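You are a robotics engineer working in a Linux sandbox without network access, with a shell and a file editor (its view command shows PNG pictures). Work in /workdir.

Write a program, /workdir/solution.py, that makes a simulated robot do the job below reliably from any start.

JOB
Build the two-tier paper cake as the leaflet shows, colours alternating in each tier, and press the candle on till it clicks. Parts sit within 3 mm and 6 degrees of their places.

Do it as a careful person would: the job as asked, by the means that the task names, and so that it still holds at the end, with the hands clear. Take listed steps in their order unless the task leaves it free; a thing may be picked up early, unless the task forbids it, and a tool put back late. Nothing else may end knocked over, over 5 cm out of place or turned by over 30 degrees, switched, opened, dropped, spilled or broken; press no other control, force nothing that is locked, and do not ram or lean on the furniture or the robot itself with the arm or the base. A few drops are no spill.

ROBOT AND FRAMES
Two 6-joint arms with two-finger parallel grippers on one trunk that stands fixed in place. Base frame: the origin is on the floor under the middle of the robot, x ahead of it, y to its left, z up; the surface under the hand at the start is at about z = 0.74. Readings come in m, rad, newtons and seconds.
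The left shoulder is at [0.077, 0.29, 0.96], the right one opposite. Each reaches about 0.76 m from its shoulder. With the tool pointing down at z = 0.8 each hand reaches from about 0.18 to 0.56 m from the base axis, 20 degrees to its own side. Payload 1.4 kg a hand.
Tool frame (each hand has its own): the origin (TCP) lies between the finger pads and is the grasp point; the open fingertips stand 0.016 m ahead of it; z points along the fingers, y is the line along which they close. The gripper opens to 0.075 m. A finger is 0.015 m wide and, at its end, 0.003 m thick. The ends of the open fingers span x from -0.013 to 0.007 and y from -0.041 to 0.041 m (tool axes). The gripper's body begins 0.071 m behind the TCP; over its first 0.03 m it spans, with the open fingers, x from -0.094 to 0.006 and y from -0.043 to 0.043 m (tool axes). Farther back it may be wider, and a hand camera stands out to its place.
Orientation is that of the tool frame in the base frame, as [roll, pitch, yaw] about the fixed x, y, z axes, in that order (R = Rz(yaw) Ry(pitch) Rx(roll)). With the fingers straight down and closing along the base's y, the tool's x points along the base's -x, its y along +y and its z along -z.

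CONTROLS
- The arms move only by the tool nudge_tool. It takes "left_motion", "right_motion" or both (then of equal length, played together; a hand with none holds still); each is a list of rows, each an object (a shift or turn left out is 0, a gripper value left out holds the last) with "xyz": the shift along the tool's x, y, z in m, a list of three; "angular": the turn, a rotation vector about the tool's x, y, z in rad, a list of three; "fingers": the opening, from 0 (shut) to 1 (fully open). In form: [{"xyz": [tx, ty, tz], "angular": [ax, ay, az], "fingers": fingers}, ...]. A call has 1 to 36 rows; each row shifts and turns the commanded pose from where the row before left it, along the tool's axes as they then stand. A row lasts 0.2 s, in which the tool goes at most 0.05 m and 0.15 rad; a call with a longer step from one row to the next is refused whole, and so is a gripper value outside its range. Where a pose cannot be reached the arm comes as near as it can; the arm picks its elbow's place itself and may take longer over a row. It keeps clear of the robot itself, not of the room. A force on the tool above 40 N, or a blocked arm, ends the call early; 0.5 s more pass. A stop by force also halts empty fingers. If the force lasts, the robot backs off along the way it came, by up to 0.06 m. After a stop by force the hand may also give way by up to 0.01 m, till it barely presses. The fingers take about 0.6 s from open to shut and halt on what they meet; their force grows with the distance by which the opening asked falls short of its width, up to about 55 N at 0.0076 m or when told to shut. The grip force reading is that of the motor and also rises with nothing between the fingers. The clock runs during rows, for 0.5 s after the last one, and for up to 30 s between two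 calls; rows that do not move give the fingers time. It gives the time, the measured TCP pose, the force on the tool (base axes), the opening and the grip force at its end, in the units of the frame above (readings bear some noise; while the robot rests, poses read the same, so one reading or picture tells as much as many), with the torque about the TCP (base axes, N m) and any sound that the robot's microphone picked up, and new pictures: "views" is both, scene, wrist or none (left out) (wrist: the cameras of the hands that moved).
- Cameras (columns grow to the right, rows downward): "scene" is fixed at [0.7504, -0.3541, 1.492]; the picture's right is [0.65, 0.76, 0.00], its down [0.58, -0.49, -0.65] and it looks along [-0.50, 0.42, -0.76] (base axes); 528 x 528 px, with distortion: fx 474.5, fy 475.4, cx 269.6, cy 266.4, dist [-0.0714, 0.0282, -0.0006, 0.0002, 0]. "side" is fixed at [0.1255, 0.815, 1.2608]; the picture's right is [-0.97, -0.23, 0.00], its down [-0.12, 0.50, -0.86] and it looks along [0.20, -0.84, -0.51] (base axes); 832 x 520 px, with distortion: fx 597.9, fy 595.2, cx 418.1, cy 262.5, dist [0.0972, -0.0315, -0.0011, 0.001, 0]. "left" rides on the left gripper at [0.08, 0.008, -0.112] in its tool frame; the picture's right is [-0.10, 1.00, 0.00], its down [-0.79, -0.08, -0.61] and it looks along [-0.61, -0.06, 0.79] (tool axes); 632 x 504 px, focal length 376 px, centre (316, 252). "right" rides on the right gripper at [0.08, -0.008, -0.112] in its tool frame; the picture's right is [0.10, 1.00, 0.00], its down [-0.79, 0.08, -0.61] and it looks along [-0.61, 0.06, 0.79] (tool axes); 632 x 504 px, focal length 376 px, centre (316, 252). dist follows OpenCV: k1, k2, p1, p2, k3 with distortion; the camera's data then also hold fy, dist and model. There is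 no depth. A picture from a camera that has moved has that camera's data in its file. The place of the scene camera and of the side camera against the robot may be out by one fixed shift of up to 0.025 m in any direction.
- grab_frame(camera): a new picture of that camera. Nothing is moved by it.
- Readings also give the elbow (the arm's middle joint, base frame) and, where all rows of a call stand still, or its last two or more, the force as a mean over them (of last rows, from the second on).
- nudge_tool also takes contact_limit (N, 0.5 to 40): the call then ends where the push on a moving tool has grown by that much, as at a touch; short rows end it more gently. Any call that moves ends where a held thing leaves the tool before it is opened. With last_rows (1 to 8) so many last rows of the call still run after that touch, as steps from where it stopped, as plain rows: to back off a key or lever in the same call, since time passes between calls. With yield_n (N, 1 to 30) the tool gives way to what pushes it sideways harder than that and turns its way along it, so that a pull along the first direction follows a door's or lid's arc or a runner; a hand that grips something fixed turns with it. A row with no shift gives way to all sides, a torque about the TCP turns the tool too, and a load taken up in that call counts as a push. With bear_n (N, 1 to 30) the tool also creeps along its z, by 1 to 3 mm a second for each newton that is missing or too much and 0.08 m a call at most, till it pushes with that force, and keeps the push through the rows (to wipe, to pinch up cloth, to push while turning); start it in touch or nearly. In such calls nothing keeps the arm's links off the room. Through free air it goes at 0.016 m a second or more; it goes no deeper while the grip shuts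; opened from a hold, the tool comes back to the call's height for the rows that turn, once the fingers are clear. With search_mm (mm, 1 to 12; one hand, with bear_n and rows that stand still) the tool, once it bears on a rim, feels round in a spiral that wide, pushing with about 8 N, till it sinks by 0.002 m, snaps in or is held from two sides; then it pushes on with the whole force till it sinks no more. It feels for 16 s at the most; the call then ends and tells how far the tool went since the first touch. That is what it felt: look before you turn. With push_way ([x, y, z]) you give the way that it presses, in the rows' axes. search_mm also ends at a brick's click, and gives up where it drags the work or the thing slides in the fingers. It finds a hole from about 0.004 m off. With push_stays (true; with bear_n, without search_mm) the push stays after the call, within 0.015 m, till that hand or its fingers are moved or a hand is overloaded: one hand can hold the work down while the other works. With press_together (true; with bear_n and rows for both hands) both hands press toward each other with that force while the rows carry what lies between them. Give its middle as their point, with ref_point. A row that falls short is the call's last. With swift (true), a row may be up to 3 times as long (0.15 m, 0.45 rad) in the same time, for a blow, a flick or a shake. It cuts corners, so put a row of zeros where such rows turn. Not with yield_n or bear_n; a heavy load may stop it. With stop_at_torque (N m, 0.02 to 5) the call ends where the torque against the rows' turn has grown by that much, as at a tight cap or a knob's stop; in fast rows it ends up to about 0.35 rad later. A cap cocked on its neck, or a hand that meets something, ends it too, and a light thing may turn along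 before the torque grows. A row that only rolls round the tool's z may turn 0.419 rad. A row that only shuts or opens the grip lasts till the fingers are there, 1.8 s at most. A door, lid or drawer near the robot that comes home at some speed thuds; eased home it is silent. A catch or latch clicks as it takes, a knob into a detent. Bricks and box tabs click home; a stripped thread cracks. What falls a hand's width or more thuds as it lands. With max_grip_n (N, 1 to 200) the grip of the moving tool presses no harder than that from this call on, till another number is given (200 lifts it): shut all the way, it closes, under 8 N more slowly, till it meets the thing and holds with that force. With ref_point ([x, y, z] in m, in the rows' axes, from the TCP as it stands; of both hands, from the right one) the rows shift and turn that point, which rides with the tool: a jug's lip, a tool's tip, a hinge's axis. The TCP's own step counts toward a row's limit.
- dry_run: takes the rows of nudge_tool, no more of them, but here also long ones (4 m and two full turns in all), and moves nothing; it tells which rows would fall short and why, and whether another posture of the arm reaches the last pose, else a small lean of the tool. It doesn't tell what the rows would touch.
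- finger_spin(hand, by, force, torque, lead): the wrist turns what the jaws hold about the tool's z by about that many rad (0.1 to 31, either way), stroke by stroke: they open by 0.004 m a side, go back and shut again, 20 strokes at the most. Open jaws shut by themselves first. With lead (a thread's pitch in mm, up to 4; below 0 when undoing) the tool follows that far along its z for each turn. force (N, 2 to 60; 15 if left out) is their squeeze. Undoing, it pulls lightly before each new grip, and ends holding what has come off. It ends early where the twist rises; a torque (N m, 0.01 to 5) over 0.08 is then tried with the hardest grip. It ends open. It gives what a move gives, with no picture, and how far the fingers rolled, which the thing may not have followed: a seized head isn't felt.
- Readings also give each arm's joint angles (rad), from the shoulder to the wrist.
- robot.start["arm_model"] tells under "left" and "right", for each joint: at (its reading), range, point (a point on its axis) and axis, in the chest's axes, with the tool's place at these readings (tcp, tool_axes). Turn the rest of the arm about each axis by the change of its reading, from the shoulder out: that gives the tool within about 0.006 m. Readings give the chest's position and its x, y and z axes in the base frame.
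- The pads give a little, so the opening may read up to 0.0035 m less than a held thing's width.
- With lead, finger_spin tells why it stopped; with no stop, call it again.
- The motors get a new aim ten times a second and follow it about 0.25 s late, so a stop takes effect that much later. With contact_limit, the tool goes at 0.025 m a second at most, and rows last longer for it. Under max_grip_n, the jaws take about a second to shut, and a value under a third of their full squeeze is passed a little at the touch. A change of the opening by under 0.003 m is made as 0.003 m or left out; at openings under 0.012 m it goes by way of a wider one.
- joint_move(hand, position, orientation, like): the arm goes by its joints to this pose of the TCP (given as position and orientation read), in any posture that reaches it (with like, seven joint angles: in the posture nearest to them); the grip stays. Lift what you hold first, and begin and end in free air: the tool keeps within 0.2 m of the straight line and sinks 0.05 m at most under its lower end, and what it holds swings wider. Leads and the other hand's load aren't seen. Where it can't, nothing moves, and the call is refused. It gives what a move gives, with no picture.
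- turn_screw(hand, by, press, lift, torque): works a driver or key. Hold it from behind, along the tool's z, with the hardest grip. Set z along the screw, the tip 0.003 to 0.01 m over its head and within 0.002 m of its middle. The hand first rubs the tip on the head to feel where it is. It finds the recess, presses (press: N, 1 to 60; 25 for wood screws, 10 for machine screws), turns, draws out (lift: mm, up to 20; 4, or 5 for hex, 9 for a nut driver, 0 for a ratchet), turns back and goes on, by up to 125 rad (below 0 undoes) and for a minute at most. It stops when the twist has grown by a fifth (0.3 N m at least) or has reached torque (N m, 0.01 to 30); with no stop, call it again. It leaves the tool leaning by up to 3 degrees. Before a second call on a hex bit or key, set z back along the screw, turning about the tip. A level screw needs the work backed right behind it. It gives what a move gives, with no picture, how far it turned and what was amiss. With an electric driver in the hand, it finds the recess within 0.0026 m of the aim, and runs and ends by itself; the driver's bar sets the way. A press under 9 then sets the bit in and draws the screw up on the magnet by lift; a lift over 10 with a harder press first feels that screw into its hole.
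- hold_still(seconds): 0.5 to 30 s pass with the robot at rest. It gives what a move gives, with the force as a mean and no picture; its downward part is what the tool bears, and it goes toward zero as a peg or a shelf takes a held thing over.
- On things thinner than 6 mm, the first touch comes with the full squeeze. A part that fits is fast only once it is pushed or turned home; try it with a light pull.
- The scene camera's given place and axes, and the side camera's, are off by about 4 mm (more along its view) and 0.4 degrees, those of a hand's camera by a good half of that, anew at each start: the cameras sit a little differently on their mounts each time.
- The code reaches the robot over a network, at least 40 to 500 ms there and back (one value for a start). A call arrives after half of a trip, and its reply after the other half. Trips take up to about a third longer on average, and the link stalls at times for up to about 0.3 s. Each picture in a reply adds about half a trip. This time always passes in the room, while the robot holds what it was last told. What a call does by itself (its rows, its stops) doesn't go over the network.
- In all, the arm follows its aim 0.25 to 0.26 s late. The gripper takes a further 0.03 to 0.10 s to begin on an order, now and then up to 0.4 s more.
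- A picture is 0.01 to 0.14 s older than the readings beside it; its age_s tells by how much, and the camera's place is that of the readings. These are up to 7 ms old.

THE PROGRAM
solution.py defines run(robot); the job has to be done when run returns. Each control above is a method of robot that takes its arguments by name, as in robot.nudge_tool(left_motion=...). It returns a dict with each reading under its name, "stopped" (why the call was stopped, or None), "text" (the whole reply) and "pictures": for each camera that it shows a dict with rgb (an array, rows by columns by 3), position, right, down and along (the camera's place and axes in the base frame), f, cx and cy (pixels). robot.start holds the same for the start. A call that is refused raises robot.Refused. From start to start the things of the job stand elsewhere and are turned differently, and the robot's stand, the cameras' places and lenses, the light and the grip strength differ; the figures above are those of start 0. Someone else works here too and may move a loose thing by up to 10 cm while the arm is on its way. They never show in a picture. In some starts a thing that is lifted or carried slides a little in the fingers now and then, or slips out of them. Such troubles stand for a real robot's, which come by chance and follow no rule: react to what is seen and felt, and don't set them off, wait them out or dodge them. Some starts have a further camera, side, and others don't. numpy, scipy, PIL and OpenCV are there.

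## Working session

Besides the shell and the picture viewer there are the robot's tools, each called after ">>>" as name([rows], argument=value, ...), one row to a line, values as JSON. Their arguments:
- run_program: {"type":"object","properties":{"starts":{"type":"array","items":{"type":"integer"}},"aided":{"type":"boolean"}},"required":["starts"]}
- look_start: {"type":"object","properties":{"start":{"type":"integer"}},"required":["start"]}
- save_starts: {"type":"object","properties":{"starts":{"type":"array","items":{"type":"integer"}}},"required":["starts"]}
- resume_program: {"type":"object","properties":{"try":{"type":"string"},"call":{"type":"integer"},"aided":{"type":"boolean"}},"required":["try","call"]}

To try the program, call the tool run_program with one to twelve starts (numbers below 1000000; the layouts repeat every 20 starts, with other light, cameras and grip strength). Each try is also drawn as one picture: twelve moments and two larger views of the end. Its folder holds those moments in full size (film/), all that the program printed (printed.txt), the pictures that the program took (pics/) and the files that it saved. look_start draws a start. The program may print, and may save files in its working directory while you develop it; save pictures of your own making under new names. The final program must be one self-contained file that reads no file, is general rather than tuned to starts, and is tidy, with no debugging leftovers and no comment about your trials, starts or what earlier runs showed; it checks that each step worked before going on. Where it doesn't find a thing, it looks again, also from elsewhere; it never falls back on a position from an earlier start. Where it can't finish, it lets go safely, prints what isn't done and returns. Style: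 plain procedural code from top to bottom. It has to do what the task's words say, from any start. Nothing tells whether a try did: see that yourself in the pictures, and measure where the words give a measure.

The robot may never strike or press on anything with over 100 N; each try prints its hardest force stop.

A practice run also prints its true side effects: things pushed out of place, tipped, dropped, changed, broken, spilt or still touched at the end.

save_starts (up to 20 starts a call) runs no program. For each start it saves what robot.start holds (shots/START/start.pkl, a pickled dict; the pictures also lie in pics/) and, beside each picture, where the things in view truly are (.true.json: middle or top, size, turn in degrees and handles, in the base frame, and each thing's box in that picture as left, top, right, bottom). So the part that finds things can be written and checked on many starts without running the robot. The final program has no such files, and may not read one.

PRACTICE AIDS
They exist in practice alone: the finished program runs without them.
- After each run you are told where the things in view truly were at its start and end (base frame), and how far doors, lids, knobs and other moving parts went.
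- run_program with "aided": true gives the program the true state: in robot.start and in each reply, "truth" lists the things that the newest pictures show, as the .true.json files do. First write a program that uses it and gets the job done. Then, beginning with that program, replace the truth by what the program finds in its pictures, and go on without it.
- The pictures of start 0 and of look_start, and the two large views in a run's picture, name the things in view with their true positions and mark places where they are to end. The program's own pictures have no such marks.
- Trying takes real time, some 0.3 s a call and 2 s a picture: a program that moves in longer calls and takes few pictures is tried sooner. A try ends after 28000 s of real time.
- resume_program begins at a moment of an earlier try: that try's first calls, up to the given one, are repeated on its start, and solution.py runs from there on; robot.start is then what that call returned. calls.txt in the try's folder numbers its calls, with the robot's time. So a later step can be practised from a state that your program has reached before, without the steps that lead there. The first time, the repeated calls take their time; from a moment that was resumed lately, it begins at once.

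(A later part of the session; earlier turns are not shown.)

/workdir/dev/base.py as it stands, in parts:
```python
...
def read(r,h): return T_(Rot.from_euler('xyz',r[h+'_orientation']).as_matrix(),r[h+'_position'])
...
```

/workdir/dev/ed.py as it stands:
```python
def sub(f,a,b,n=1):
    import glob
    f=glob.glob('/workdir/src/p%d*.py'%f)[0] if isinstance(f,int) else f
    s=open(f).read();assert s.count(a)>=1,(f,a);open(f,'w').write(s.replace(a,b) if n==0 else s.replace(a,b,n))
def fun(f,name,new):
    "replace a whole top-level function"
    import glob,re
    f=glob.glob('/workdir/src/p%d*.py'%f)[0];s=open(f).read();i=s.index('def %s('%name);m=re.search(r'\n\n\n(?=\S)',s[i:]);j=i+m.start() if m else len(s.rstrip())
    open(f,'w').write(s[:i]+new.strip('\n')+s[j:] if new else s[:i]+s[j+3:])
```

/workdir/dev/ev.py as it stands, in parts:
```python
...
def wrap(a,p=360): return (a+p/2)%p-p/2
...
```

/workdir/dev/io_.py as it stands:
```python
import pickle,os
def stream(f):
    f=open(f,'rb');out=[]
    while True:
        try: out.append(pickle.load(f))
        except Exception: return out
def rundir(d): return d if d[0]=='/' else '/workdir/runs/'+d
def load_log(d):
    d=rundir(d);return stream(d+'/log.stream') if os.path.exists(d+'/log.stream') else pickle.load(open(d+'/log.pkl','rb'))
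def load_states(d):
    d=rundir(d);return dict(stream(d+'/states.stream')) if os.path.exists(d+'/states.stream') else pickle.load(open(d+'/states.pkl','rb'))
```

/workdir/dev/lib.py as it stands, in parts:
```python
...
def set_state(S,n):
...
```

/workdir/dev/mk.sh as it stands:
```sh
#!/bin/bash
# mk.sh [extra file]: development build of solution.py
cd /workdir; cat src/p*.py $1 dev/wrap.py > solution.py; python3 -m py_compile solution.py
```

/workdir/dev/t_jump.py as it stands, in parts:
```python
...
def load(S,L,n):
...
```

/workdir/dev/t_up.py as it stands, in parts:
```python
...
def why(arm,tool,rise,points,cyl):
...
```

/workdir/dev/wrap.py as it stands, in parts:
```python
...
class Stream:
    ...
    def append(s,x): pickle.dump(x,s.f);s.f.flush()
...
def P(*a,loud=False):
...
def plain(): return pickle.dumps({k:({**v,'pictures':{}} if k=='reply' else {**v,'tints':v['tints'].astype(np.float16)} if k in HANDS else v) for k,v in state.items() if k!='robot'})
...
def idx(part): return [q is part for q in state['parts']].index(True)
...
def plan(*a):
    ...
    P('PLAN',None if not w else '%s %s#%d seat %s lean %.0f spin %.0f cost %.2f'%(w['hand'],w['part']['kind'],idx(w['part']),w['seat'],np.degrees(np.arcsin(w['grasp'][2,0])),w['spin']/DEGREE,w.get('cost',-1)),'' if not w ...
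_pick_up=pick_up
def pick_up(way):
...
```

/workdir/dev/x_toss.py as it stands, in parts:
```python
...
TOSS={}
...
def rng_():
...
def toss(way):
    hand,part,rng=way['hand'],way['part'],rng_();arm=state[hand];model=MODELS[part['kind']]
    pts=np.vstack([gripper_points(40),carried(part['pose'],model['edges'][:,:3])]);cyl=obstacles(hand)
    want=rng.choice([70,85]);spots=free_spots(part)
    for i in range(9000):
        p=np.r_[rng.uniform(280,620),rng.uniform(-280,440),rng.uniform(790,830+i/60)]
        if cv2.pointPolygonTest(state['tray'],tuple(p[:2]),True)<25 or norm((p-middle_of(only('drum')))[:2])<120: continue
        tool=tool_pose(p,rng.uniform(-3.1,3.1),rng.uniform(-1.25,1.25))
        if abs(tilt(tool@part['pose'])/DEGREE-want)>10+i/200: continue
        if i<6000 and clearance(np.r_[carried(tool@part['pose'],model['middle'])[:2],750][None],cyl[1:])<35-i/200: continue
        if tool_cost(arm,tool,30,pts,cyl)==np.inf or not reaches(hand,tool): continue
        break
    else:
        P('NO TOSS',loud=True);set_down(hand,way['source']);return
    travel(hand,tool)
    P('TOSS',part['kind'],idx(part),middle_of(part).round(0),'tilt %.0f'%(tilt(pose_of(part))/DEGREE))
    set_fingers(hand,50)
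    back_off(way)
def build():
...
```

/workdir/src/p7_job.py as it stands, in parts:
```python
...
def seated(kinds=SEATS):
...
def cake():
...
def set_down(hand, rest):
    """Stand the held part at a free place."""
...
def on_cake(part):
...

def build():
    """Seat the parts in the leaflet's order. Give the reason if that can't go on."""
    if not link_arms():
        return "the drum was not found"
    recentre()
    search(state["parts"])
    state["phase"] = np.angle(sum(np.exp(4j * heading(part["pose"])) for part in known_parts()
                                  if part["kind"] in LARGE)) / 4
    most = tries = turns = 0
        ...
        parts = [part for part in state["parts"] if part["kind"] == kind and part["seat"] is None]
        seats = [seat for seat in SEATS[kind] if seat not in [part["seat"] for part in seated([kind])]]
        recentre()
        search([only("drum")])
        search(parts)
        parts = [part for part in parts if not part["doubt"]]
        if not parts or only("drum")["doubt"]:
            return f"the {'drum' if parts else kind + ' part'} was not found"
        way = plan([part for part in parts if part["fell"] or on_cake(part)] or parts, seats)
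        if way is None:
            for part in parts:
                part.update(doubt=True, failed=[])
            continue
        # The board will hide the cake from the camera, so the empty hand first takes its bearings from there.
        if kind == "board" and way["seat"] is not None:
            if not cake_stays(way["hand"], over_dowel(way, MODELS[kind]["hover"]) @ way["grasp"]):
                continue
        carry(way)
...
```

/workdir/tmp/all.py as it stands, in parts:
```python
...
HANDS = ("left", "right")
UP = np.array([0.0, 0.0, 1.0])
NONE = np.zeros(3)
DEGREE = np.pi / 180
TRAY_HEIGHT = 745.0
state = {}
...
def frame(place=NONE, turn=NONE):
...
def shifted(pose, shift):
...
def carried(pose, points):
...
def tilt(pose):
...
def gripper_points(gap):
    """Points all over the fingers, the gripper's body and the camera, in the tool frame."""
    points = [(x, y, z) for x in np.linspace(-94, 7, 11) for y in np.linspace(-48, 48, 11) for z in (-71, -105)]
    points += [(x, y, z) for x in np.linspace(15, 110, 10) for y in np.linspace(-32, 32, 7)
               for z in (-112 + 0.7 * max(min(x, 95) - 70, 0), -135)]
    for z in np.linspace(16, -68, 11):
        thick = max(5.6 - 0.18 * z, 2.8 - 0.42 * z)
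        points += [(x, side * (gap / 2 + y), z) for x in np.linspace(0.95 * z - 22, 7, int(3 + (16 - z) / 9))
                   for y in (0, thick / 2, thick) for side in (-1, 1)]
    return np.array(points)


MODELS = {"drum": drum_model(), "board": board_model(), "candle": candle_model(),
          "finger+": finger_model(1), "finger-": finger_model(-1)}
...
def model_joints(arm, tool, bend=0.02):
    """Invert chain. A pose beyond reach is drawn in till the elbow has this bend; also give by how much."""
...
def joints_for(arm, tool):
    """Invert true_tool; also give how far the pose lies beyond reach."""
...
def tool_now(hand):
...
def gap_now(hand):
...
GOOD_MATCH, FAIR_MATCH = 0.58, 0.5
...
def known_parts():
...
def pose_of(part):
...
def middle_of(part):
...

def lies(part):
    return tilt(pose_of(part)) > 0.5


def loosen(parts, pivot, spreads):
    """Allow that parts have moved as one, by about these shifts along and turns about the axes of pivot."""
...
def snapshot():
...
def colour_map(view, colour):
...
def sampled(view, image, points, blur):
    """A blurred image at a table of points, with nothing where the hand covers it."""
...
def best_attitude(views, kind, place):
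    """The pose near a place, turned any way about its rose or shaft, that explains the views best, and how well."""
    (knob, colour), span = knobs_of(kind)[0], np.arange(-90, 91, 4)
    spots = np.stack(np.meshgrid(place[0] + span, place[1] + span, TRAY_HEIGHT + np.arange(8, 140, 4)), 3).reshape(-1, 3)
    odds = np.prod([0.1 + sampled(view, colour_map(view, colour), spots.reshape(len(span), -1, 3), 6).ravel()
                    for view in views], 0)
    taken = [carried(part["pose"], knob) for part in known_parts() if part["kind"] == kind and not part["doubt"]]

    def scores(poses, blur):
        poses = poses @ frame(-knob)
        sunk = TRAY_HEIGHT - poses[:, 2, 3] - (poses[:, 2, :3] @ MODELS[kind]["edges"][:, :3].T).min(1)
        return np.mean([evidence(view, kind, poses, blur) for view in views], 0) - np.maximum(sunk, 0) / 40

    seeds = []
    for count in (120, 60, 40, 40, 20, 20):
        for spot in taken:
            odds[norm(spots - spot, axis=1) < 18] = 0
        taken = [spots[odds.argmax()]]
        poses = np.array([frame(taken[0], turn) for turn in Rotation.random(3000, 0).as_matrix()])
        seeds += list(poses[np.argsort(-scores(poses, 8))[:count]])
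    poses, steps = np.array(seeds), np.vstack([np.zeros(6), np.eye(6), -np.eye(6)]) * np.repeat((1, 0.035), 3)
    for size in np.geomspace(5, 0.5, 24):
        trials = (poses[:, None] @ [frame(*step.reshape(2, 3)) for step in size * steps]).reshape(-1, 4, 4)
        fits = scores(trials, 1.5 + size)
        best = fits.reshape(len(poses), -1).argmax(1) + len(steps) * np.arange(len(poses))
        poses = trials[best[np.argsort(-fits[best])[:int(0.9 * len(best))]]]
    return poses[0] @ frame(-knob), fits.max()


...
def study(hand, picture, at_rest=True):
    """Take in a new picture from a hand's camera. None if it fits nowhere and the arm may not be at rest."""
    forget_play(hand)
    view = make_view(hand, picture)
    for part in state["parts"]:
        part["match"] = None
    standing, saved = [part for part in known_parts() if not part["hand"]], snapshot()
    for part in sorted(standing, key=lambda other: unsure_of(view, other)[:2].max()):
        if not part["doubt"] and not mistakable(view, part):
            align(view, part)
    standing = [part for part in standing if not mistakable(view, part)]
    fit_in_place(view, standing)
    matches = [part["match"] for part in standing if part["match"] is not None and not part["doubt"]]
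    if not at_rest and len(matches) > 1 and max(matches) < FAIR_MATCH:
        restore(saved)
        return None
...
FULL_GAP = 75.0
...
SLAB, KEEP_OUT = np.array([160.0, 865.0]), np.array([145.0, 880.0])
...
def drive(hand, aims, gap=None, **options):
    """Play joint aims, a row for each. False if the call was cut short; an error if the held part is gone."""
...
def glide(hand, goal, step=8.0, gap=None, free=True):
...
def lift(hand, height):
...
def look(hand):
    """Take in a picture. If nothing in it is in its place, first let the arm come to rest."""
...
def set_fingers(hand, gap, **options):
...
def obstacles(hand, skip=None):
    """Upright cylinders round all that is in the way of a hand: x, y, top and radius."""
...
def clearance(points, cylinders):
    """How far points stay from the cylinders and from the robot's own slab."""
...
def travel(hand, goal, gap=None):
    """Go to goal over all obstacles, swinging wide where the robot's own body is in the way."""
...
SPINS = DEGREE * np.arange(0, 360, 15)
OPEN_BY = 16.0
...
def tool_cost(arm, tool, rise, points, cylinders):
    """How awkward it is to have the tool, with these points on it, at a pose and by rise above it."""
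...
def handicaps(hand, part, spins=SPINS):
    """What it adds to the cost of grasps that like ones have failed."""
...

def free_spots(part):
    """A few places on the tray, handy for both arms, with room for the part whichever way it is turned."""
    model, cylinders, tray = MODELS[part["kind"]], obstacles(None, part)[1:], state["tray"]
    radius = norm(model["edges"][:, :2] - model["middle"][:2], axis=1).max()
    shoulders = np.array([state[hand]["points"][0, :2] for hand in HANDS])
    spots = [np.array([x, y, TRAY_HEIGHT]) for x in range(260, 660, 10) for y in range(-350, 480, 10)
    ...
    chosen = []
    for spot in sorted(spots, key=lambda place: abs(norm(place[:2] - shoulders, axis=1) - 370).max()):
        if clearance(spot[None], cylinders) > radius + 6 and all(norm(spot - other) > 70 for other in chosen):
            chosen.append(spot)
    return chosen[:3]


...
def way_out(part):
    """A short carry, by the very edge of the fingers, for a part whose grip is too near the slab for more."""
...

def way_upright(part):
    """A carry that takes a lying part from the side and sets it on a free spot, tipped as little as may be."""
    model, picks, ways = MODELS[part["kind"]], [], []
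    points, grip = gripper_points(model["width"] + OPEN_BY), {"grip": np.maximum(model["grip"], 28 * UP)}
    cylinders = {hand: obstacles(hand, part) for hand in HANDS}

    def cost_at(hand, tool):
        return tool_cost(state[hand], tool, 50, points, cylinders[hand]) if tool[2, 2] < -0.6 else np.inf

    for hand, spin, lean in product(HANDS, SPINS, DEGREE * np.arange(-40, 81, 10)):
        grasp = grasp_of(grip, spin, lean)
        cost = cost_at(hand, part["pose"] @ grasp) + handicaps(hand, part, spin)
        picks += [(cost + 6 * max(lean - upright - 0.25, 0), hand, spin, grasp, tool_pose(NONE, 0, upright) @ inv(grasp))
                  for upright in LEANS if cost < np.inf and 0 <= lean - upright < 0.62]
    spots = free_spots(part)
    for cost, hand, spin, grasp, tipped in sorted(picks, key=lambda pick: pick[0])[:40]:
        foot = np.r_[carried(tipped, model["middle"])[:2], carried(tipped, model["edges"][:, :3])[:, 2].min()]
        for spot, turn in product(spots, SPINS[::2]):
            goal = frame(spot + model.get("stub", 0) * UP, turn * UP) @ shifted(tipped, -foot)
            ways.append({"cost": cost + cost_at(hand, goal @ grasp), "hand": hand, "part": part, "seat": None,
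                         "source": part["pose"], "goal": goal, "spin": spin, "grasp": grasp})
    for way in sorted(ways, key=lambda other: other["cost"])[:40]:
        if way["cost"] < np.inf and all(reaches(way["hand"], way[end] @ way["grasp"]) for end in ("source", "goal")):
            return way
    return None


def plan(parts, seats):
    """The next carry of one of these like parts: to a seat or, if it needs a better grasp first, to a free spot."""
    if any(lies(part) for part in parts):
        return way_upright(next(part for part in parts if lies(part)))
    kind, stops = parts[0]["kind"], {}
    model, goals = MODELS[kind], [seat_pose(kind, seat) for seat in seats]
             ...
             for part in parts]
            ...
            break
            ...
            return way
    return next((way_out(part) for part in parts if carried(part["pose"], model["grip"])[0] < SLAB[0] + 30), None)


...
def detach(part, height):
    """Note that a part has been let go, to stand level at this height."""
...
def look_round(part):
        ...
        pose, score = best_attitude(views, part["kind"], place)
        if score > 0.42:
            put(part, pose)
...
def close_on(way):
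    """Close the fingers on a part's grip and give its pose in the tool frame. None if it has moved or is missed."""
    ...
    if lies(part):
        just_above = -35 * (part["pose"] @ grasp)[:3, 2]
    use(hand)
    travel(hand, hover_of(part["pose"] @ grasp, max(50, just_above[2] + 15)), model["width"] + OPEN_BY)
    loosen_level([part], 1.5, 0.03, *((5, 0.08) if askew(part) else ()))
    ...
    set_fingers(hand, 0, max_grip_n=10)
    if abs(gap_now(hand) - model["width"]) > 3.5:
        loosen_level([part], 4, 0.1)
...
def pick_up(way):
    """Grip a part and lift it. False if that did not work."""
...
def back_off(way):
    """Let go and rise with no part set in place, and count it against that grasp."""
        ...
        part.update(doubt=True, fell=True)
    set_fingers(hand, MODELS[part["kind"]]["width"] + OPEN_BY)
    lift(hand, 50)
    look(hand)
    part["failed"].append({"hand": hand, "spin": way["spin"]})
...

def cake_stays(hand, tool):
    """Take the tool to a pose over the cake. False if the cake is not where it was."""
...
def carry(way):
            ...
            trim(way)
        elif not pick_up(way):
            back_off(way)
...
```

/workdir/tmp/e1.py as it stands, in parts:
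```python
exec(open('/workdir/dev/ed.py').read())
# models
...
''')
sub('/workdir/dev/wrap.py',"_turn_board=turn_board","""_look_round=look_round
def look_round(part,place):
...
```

View /workdir/tmp/m.png

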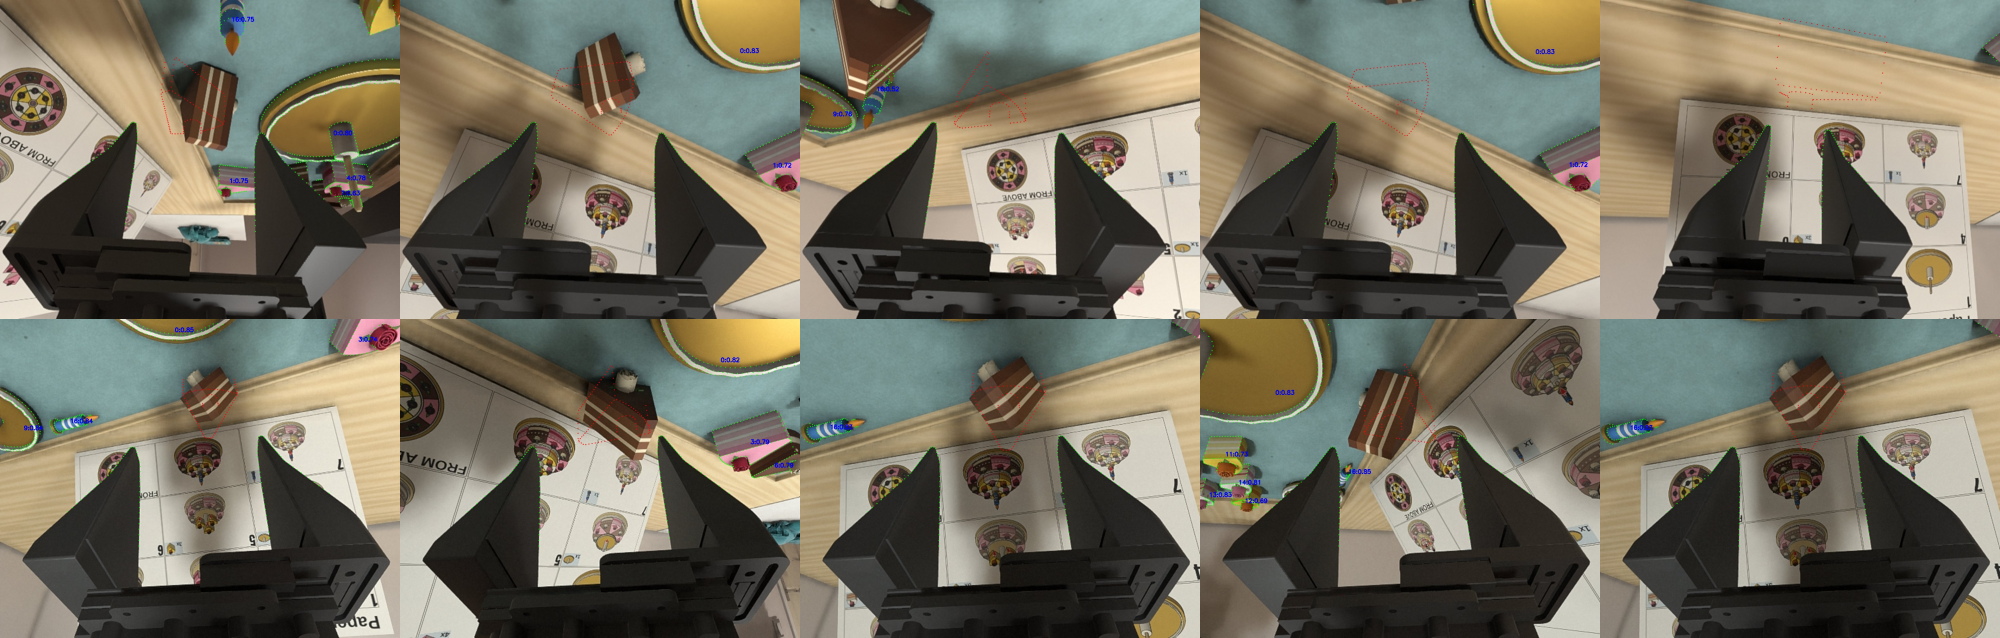

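```bash
cd /workdir && cat > dev/edit1.py <<'EOF'
exec(open('/workdir/dev/ed.py').read())
fun(4,'lies','''
def lies(part):
    """Whether a wedge is nearer to lying on its side than to standing."""
    return not MODELS[part["kind"]]["round"] and tilt(pose_of(part)) > 1.05
''')
sub(4,'''    standing, saved = [part for part in known_parts() if not part["hand"]], snapshot()
''','''    standing = [part for part in known_parts() if not part["hand"] and not (part["doubt"] and lies(part))]
    saved = snapshot()
''')
sub(4,'''np.arange(-90, 91, 4)
    spots = np.stack(np.meshgrid(place[0] + span, place[1] + span, TRAY_HEIGHT + np.arange(8, 140, 4)), 3).reshape(-1, 3)
    odds = np.prod([0.1 + sampled(view, colour_map(view, colour), spots.reshape(len(span), -1, 3), 6).ravel()
                    for view in views], 0)
''','''np.arange(-128, 129, 4)
    spots = np.stack(np.meshgrid(place[0] + span, place[1] + span, TRAY_HEIGHT + np.arange(8, 140, 4)), 3)
    spots, hints = spots.reshape(len(span), -1, 3), ((colour, 6), (MODELS[kind]["skin"][0, 3], 25))
    odds = np.prod([0.1 + sampled(view, colour_map(view, hint), spots, blur) for view in views for hint, blur in hints], 0)
''')
sub(4,'''            odds[norm(spots - spot, axis=1) < 18] = 0
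        taken = [spots[odds.argmax()]]''','''            odds[norm(spots - spot, axis=2) < 18] = 0
        taken = [spots.reshape(-1, 3)[odds.argmax()]]''')
sub(2,'''    for z in np.linspace(16, -68, 11):''','''    points += [(x, y, z) for x in (-80, -44, -8) for y in (-36, 0, 36) for z in (-135, -170, -200)]
    for z in np.linspace(16, -68, 11):''')
sub(2,'''"""Points all over the fingers, the gripper's body and the camera, in the tool frame."""''','''"""Points all over the fingers, the gripper's body, the camera and the wrist, in the tool frame."""''')
fun(6,'way_upright','''
def way_upright(part):
    """A carry that pinches a lying wedge from rose to bottom and stands it on an edge, to tip onto its bottom."""
    model, points, ways = MODELS[part["kind"]], gripper_points(FULL_GAP), []
    pivot = frame((model["grip"][0], 0, width_of(part) / 2))
    spots = free_spots(part, -8, 8)
    for hand, side in product(HANDS, (-1, 1)):
        arm, cylinders = state[hand], obstacles(hand, part)
        grasps = [pivot @ frame(NONE, spin * UP) @ frame(NONE, (side * np.pi / 2, 0, 0)) @ frame(-9 * UP) for spin in SPINS]
        costs = np.array([tool_cost(arm, part["pose"] @ grasp, 60, points, cylinders) for grasp in grasps])
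        costs += handicaps(hand, part)
        if costs.min() == np.inf:
            continue
        grasp = grasps[costs.argmin()]
        tipped = frame(NONE, 30 * DEGREE * np.cross(UP, grasp[:3, 2])) @ frame(-model["middle"])
        for spot, turn in product(spots, SPINS):
            goal = frame(spot - carried(tipped, model["edges"][:, :3])[:, 2].min() * UP, turn * UP) @ tipped
            room = clearance(carried(goal, model["edges"][::3, :3] * (1, 1, 0)), cylinders[1:])
            cost = tool_cost(arm, goal @ grasp, 60, points, cylinders) if room > 3 else np.inf
            cost += tool_cost(arm, drawn_off(goal @ grasp), 60, points, cylinders) if cost < np.inf else 0
            ways.append({"cost": costs.min() + cost + 10 / max(room, 3), "hand": hand, "part": part, "seat": None,
                         "source": part["pose"], "goal": goal, "spin": SPINS[costs.argmin()], "grasp": grasp})
    for way in sorted(ways, key=lambda other: other["cost"])[:40]:
        if way["cost"] < np.inf and all(reaches(way["hand"], way[end] @ way["grasp"]) for end in ("source", "goal")):
            return way
    return None
''')
sub(6,'''def way_upright(part):''','''def width_of(part):
    """The gap of the fingers on a part."""
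    model = MODELS[part["kind"]]
    return model["bulk"][0, 2] if lies(part) else model["width"]


def drawn_off(tool):
    """A slanting tool, drawn back level until its fingers are out from under a wedge."""
    return shifted(tool, -60 * tool[:3, 2] * (1, 1, 0))


def way_upright(part):''')
sub(6,'''def free_spots(part):''','''def free_spots(part, margin=6, count=3):''')
sub(6,'''> radius + 6 and all''','''> radius + margin and all''')
sub(6,'''chosen[:3]''','''chosen[:count]''')
sub(7,'''        just_above = -35 * (part["pose"] @ grasp)[:3, 2]''','''        just_above = -model["size"] * (part["pose"] @ grasp)[:3, 2]''')
sub(7,'''just_above[2] + 15)), model["width"] + OPEN_BY)''','''just_above[2] + 15)), width_of(part) + OPEN_BY)''')
sub(7,'''abs(gap_now(hand) - model["width"])''','''abs(gap_now(hand) - width_of(part))''')
sub(7,'''    set_fingers(hand, MODELS[part["kind"]]["width"] + OPEN_BY)
    lift(hand, 50)
''','''    set_fingers(hand, width_of(part) + OPEN_BY)
    lift(hand, 50)
    part["doubt"] |= lies(part)
''')
sub(7,'''def cake_stays(hand, tool):''','''def set_upright(way):
    """Stand a lying wedge on an edge of its bottom, and draw the fingers off so that it tips onto that."""
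    hand, part, pose = way["hand"], way["part"], close_on(way)
    if pose is None:
        back_off(way)
        return
    part.update(hand=hand, pose=pose)
    tool = way["goal"] @ inv(way["source"]) @ way["source"] @ way["grasp"]
    lift(hand, 50)
    travel(hand, shifted(tool, 50 * UP))
    look(hand)
    glide(hand, way["goal"] @ inv(pose), 4, free=False)
    detach(part, TRAY_HEIGHT)
    part.update(doubt=True, fell=True)
    set_fingers(hand, gap_now(hand) + OPEN_BY)
    glide(hand, drawn_off(tool_now(hand)), 4, free=False)
    lift(hand, 60)


def cake_stays(hand, tool):''')
sub(7,'''    tool = way["goal"] @ inv(way["source"]) @ way["source"] @ way["grasp"]
    lift(hand, 50)
    travel(hand, shifted(tool, 50 * UP))''','''    lift(hand, 50)
    travel(hand, shifted(way["goal"] @ inv(pose), 50 * UP))''')
sub(7,'''        elif not pick_up(way):''','''        elif lies(part):
            set_upright(way)
        elif not pick_up(way):''')
sub(7,'score > 0.42','score > GOOD_MATCH')
EOF
python3 dev/edit1.py; cat > dev/t_up2.py <<'EOF'
exec(open('/workdir/dev/lib.py').read())
def reaches(*a): return True
for d,key,i,st in pickle.load(open('/workdir/tmp/ups.pkl','rb')):
    set_state({0:st},0);p=state['parts'][i]
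    if not lies(p): continue
    t=time.time();w=way_upright(p)
    print(d[-3:],key,p['kind'],middle_of(p).round(0),'spots',len(free_spots(p,-8,8)),None if w is None else '%s %.1f tool %.0f -> %.0f at %s q %s'%(w['hand'],w['cost'],180-tilt(w['source']@w['grasp'])/DEGREE,180-tilt(w['goal']@w['grasp'])/DEGREE,(w['goal']@w['grasp'])[:3,3].round(0),joints_for(state[w['hand']],w['goal']@w['grasp'])[0]),'%.0f s'%(time.time()-t))
EOF
OMP_NUM_THREADS=1 python3 dev/t_up2.py
```

```text
341 plan131 pink [524.  -1. 764.] spots 5 None 0 s
341 plan157 pink [523. 407. 782.] spots 4 None 0 s
341 plan189 brown [362. 372. 782.] spots 4 None 0 s
342 plan79 brown [401. -43. 782.] spots 6 None 0 s
342 plan105 brown [578. 430. 764.] spots 6 left 8.9 tool 23 -> 60 at [391. 347. 789.] q [-0.54  0.7   2.21 -0.09  0.58  0.44] 0 s
342 plan132 yellow [382. 315. 766.] spots 8 None 0 s
342 plan157 pink [690. 389. 760.] spots 6 None 0 s
343 plan71 white [408. -84. 762.] spots 8 None 0 s
344 plan97 yellow [397. 398. 766.] spots 8 None 0 s
344 plan136 brown [422. -16. 781.] spots 2 None 0 s
344 plan164 white [ 398. -126.  761.] spots 8 None 0 s
345 plan104 brown [593. 114. 791.] spots 4 None 0 s
345 plan148 yellow [ 410. -149.  765.] spots 8 None 0 s
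345 plan223 yellow [ 414. -148.  767.] spots 8 None 0 s
```

```bash
cd /workdir && cat > dev/t_up3.py <<'EOF'
exec(open('/workdir/dev/t_up.py').read().split('CS=[]')[0])
for d,key,i,st in pickle.load(open('/workdir/tmp/ups.pkl','rb')):
    set_state({0:st},0);part=state['parts'][i]
    if not lies(part): continue
    model, points = MODELS[part["kind"]], gripper_points(FULL_GAP)
    pivot = frame((model["grip"][0], 0, width_of(part) / 2));o=[]
    for hand, side in product(HANDS, (-1, 1)):
        grasps = [pivot @ frame(NONE, spin * UP) @ frame(NONE, (side * np.pi / 2, 0, 0)) @ frame(-9 * UP) for spin in SPINS]
        c=collections.Counter(why(state[hand],part['pose']@g,60,points,obstacles(hand,part)) for g in grasps if (part['pose']@g)[2,2]<-.7)
        o.append(' '.join('%s:%d'%kv for kv in c.items()))
    print(d[-3:],key,part['kind'],middle_of(part).round(0),part['pose'][:2,2],' | '.join(o))
EOF
OMP_NUM_THREADS=1 python3 dev/t_up3.py
```

```text
341 plan131 pink [524.  -1. 764.] [-0.91  0.41] reach:6 | reach:6 | joint5:3 reach:3 | reach:4 ok:2
341 plan157 pink [523. 407. 782.] [-0.63 -0.78] reach:3 parts:2 ok:1 | reach:1 joint5:5 | reach:6 | reach:6
341 plan189 brown [362. 372. 782.] [-0.87  0.49] parts:1 joint5:5 | parts:6 | reach:6 | reach:6
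342 plan79 brown [401. -43. 782.] [-0.86 -0.51] reach:3 parts:3 | reach:2 joint5:4 | parts:6 | parts:6
342 plan105 brown [578. 430. 764.] [-0.14 -0.99] reach:4 ok:1 parts:1 | joint5:3 reach:3 | reach:6 | reach:6
342 plan132 yellow [382. 315. 766.] [-0.72 -0.69] joint3:1 parts:5 | joint5:6 | reach:6 | reach:6
342 plan157 pink [690. 389. 760.] [-0.98 -0.2 ] reach:6 | reach:6 | reach:6 | reach:6
343 plan71 white [408. -84. 762.] [ 0.08 -0.99] reach:3 ok:2 parts:1 | joint5:4 reach:2 | reach:1 joint3:1 ok:3 parts:1 | joint5:6
344 plan97 yellow [397. 398. 766.] [-0.8 -0.6] parts:7 | joint5:2 parts:5 | reach:7 | reach:7
344 plan136 brown [422. -16. 781.] [-0.93  0.36] reach:1 parts:5 | joint5:1 parts:5 | joint5:5 reach:1 | parts:3 reach:3
344 plan164 white [ 398. -126.  761.] [-0.83  0.56] reach:6 parts:1 | parts:2 reach:5 | joint5:7 | joint3:1 reach:1 parts:5
345 plan104 brown [593. 114. 791.] [-0.72  0.21] floor:3 | floor:3 | joint5:1 reach:2 | reach:3
345 plan148 yellow [ 410. -149.  765.] [-0.14 -0.99] reach:5 ok:2 | reach:4 joint5:3 | reach:2 parts:1 ok:4 | joint5:7
345 plan223 yellow [ 414. -148.  767.] [-0.19 -0.97] reach:5 ok:1 | reach:3 joint5:3 | reach:2 ok:4 | joint5:6
```

```bash
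cd /workdir && cat > dev/t_up3.py <<'EOF'
exec(open('/workdir/dev/t_up.py').read().split('CS=[]')[0])
for d,key,i,st in pickle.load(open('/workdir/tmp/ups.pkl','rb')):
    set_state({0:st},0);part=state['parts'][i]
    if not lies(part): continue
    model, points = MODELS[part["kind"]], gripper_points(width_of(part)+OPEN_BY)
    pivot = frame((model["grip"][0], 0, width_of(part) / 2));o=[];spots=free_spots(part,-8,8)
    for hand, side in product(HANDS, (-1, 1)):
        cyl=obstacles(hand,part)
        grasps = [pivot @ frame(NONE, spin * UP) @ frame(NONE, (side * np.pi / 2, 0, 0)) @ frame(-9 * UP) for spin in SPINS]
        ok=[g for g in grasps if (part['pose']@g)[2,2]<-.7 and why(state[hand],part['pose']@g,60,points,cyl) in('ok','parts')]
        if not ok: continue
        grasp=max(ok,key=lambda g:clearance(carried(part['pose']@g,points),cyl[1:]))
        tipped = frame(NONE, 30 * DEGREE * np.cross(UP, grasp[:3, 2])) @ frame(-model["middle"]);c=collections.Counter()
        for spot, turn in product(spots, SPINS):
            goal = frame(spot - carried(tipped, model["edges"][:, :3])[:, 2].min() * UP, turn * UP) @ tipped
            c[why(state[hand],goal@grasp,60,points,cyl)]+=1
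        o.append('%s clear %.0f '%(hand[0],clearance(carried(part['pose']@grasp,points),cyl[1:]))+' '.join('%s:%d'%kv for kv in c.items() if kv[0] in('ok','parts','floor')))
    print(d[-3:],key,part['kind'],' | '.join(o))
EOF
OMP_NUM_THREADS=1 python3 dev/t_up3.py
```

```text
341 plan131 pink r clear 7 floor:6 parts:14 ok:3
341 plan157 pink l clear 6 parts:22 floor:2 ok:4
341 plan189 brown l clear -15 ok:7 parts:20 | l clear -14 floor:6 ok:4 parts:17
342 plan79 brown l clear -12 parts:36 ok:8 | r clear -11 floor:34 | r clear -11 floor:33
342 plan105 brown l clear 14 parts:24 ok:15
342 plan132 yellow l clear -6 parts:48 ok:6
342 plan157 pink 
343 plan71 white l clear 6 parts:40 floor:13 | r clear 6 floor:36 parts:20 ok:2
344 plan97 yellow l clear 6 parts:38 floor:13 ok:1 | l clear 4 floor:32 parts:25
344 plan136 brown l clear -2 floor:15 | l clear -2 floor:16 | r clear -2 floor:13
344 plan164 white l clear -19 floor:17 parts:38 | l clear -37 floor:36 parts:17 ok:1 | r clear -5 floor:52
345 plan104 brown 
345 plan148 yellow l clear 14 floor:54 | r clear 14 floor:58
345 plan223 yellow l clear 10 floor:54 | r clear 11 floor:59
```

```bash
cd /workdir && cat > dev/edit1.py <<'EOF'
exec(open('/workdir/dev/ed.py').read())
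fun(6,'way_upright','''
def way_upright(part):
    """A carry that pinches a lying wedge from rose to bottom and stands it on an edge, to tip onto its bottom."""
    model, spots, ways = MODELS[part["kind"]], free_spots(part, -8, 12), []
    opened, shut = gripper_points(width_of(part) + OPEN_BY), gripper_points(width_of(part))
    for hand, side in product(HANDS, (-1, 1)):
        arm, cylinders = state[hand], obstacles(hand, part)
        sideways = frame(NONE, (side * np.pi / 2, 0, 0)) @ frame(-10 * UP)
        grasps = [frame((model["grip"][0], 0, width_of(part) / 2), spin * UP) @ sideways for spin in SPINS]
        costs = [tool_cost(arm, part["pose"] @ grasp, 60, opened, cylinders) for grasp in grasps]
        best = np.argmin(costs + handicaps(hand, part) + NONE[0])
        tipped = frame(NONE, 30 * DEGREE * np.cross(UP, grasps[best][:3, 2])) @ frame(-model["middle"])
        for spot, turn in product(spots if costs[best] < np.inf else [], SPINS):
            goal = frame(spot - carried(tipped, model["edges"][:, :3])[:, 2].min() * UP, turn * UP) @ tipped
            tool, room = goal @ grasps[best], clearance(carried(goal, model["edges"][::3, :3] * (1, 1, 0)), cylinders[1:])
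            if room > 3:
                cost = sum(tool_cost(arm, pose, 60, shut, cylinders) for pose in (tool, drawn_off(tool))) / 2
                ways.append({"cost": costs[best] + cost + 10 / room, "hand": hand, "part": part, "seat": None,
                             "source": part["pose"], "goal": goal, "spin": SPINS[best], "grasp": grasps[best]})
    for way in sorted(ways, key=lambda other: other["cost"])[:40]:
        if way["cost"] < np.inf and all(reaches(way["hand"], way[end] @ way["grasp"]) for end in ("source", "goal")):
            return way
    return None
''')
sub(6,'''np.argmin(costs + handicaps(hand, part) + NONE[0])''','''np.argmin(np.add(costs, handicaps(hand, part)))''')
sub(6,'''    if any(lies(part) for part in parts):
        return way_upright(next(part for part in parts if lies(part)))
''','')
sub(6,'''    return next((way_out(part) for part in parts if carried(part["pose"], model["grip"])[0] < SLAB[0] + 30), None)
''','''    return next((way_out(part) for part in parts if carried(part["pose"], model["grip"])[0] < SLAB[0] + 30), None)
''')
sub(7,'''        way = plan([part for part in parts if part["fell"] or on_cake(part)] or parts, seats)
''','''        way = next_way(parts, seats)
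''')
sub(7,'''def build():''','''def next_way(parts, seats):
    """Plan for a fallen part first. One that lies waits until the others have made room, unless it is on the cake."""
    urgent = [part for part in parts if on_cake(part) or part["fell"] and not lies(part)]
    for group in (urgent, parts):
        standing = [part for part in group if not lies(part)]
        way = plan(standing, seats) if standing else None
        for part in group:
            way = way or (way_upright(part) if lies(part) else None)
        if way:
            return way
    return None


def build():''')
sub('/workdir/dev/wrap.py','''_pick_up=pick_up''','''_way_upright=way_upright
def way_upright(part):
    state['robot'].states['plan%d'%state['robot'].n]=plain()
    w=_way_upright(part);P('UPRIGHT',idx(part),None if not w else '%s cost %.1f tool %.0f at %s'%(w['hand'],w['cost'],180-tilt(w['source']@w['grasp'])/DEGREE,w['goal'][:3,3].round(0)));return w
_set_upright=set_upright
def set_upright(way):
    _set_upright(way);P('UPRIGHTED',way['part']['doubt'] and not lies(way['part']),'gap %.1f'%gap_now(way['hand']))
_pick_up=pick_up''')
s=open('/workdir/dev/x_toss.py').read()
s=s[:s.index('def build():')]+'''_pick_up0=pick_up
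def pick_up(way):
    ok=_pick_up0(way);rng=rng_();kind=way['part']['kind']
    TOSS.setdefault('at',[int(rng.integers(0,4)),int(rng.integers(4,8)),int(rng.integers(9,15))])
    if ok and TOSS['at'] and len(seated())>=TOSS['at'][0] and kind not in('board','candle'):
        TOSS['at'].pop(0);toss(way)
    return ok
'''
s=s.replace('''P('NO TOSS',loud=True);set_down(hand,way['source']);return''','''P('NO TOSS');return''').replace('''    set_fingers(hand,50)
    back_off(way)''','''    drive(hand,6*[model_joints(arm,arm['command'])[0]],50)
    raise RuntimeError('tossed '+part['kind'])''')
s=s.replace("want=rng.choice([70,85]);spots=free_spots(part)","want=rng.choice([62,75])").replace("rng.uniform(-1.25,1.25)","rng.uniform(-0.6,1.25)").replace("<35-i/200","<45-i/200").replace(",True)<25",",True)<55")
open('/workdir/dev/x_toss.py','w').write(s)
EOF
python3 dev/edit1.py; OMP_NUM_THREADS=1 python3 dev/t_up2.py; grep -n "def search" -A16 src/p7_job.py
```

```text
341 plan131 pink [524.  -1. 764.] spots 5 right 4.8 tool 23 -> 60 at [322. 247. 795.] q [ 0.96  1.01  1.6  -0.47  1.24  1.46] 0 s
341 plan157 pink [523. 407. 782.] spots 4 left 5.9 tool 34 -> 60 at [516. 396. 785.] q [-0.55  1.15  1.18  0.8   0.51 -0.01] 0 s
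341 plan189 brown [362. 372. 782.] spots 4 None 0 s
342 plan79 brown [401. -43. 782.] spots 6 None 0 s
342 plan105 brown [578. 430. 764.] spots 6 left 5.0 tool 23 -> 60 at [391. 348. 789.] q [-0.55  0.7   2.21 -0.09  0.58  0.44] 0 s
342 plan132 yellow [382. 315. 766.] spots 8 None 0 s
342 plan157 pink [690. 389. 760.] spots 6 None 0 s
343 plan71 white [408. -84. 762.] spots 8 None 1 s
344 plan97 yellow [397. 398. 766.] spots 8 None 0 s
344 plan136 brown [422. -16. 781.] spots 2 None 0 s
344 plan164 white [ 398. -126.  761.] spots 8 None 0 s
345 plan104 brown [593. 114. 791.] spots 4 None 0 s
345 plan148 yellow [ 410. -149.  765.] spots 8 left 9.6 tool 45 -> 60 at [494. 136. 781.] q [0.04 1.22 1.06 0.84 0.52 0.12] 1 s
345 plan223 yellow [ 414. -148.  767.] spots 8 left 7.8 tool 36 -> 60 at [494. 137. 778.] q [0.03 1.23 1.05 0.85 0.52 0.11] 1 s
179:def search(parts):
180-    """Look from one place after another until all of these parts are found, or one that has fallen."""
181-    known = [part for part in parts if part["pose"] is not None]
182-    for distance, twist in ((350, 0), (290, 0.5), (320, -0.5)):
183-        for part in known:
184-            if part["doubt"] and not any(other["fell"] and not other["doubt"] for other in parts):
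185-                look_at(middle_of(part), distance, twist=twist)
186-                if part["doubt"] and (part["fell"] or twist) and part["kind"] != "drum":
187-                    look_round(part)
188-        for place in MIDDLE[:1] + SURVEY + MIDDLE:
189-            if not any(part["doubt"] for part in parts) or any(part["fell"] and not part["doubt"] for part in parts):
190-                return
191-            look_at(place, distance, twist=twist)
192-
193-
194-# ---------------------------------------------------------------- handling
195-
```

```bash
cd /workdir && bash dev/mk.sh dev/x_toss.py && cat dev/x_toss.py | tail -22 && cat dev/e.sh
```

```text
    want=rng.choice([62,75])
    for i in range(9000):
        p=np.r_[rng.uniform(280,620),rng.uniform(-280,440),rng.uniform(790,830+i/60)]
        if cv2.pointPolygonTest(state['tray'],tuple(p[:2]),True)<55 or norm((p-middle_of(only('drum')))[:2])<120: continue
        tool=tool_pose(p,rng.uniform(-3.1,3.1),rng.uniform(-0.6,1.25))
        if abs(tilt(tool@part['pose'])/DEGREE-want)>10+i/200: continue
        if i<6000 and clearance(np.r_[carried(tool@part['pose'],model['middle'])[:2],750][None],cyl[1:])<45-i/200: continue
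        if tool_cost(arm,tool,30,pts,cyl)==np.inf or not reaches(hand,tool): continue
        break
    else:
        P('NO TOSS');return
    travel(hand,tool)
    P('TOSS',part['kind'],idx(part),middle_of(part).round(0),'tilt %.0f'%(tilt(pose_of(part))/DEGREE))
    drive(hand,6*[model_joints(arm,arm['command'])[0]],50)
    raise RuntimeError('tossed '+part['kind'])
_pick_up0=pick_up
def pick_up(way):
    ok=_pick_up0(way);rng=rng_();kind=way['part']['kind']
    TOSS.setdefault('at',[int(rng.integers(0,4)),int(rng.integers(4,8)),int(rng.integers(9,15))])
    if ok and TOSS['at'] and len(seated())>=TOSS['at'][0] and kind not in('board','candle'):
        TOSS['at'].pop(0);toss(way)
    return ok
python3 /workdir/dev/ev.py "$@" | sed 's/tilt 0//g; s/relook \[\]//; s/stop \[\]//; s/reach \[\]//; s/heard \[[^]]*\]//; s/nopick \[\]//; s/slip \[\]//; s/turn \[\]//; s/unseat 0//; s/  */ /g' | cut -c1-240
```

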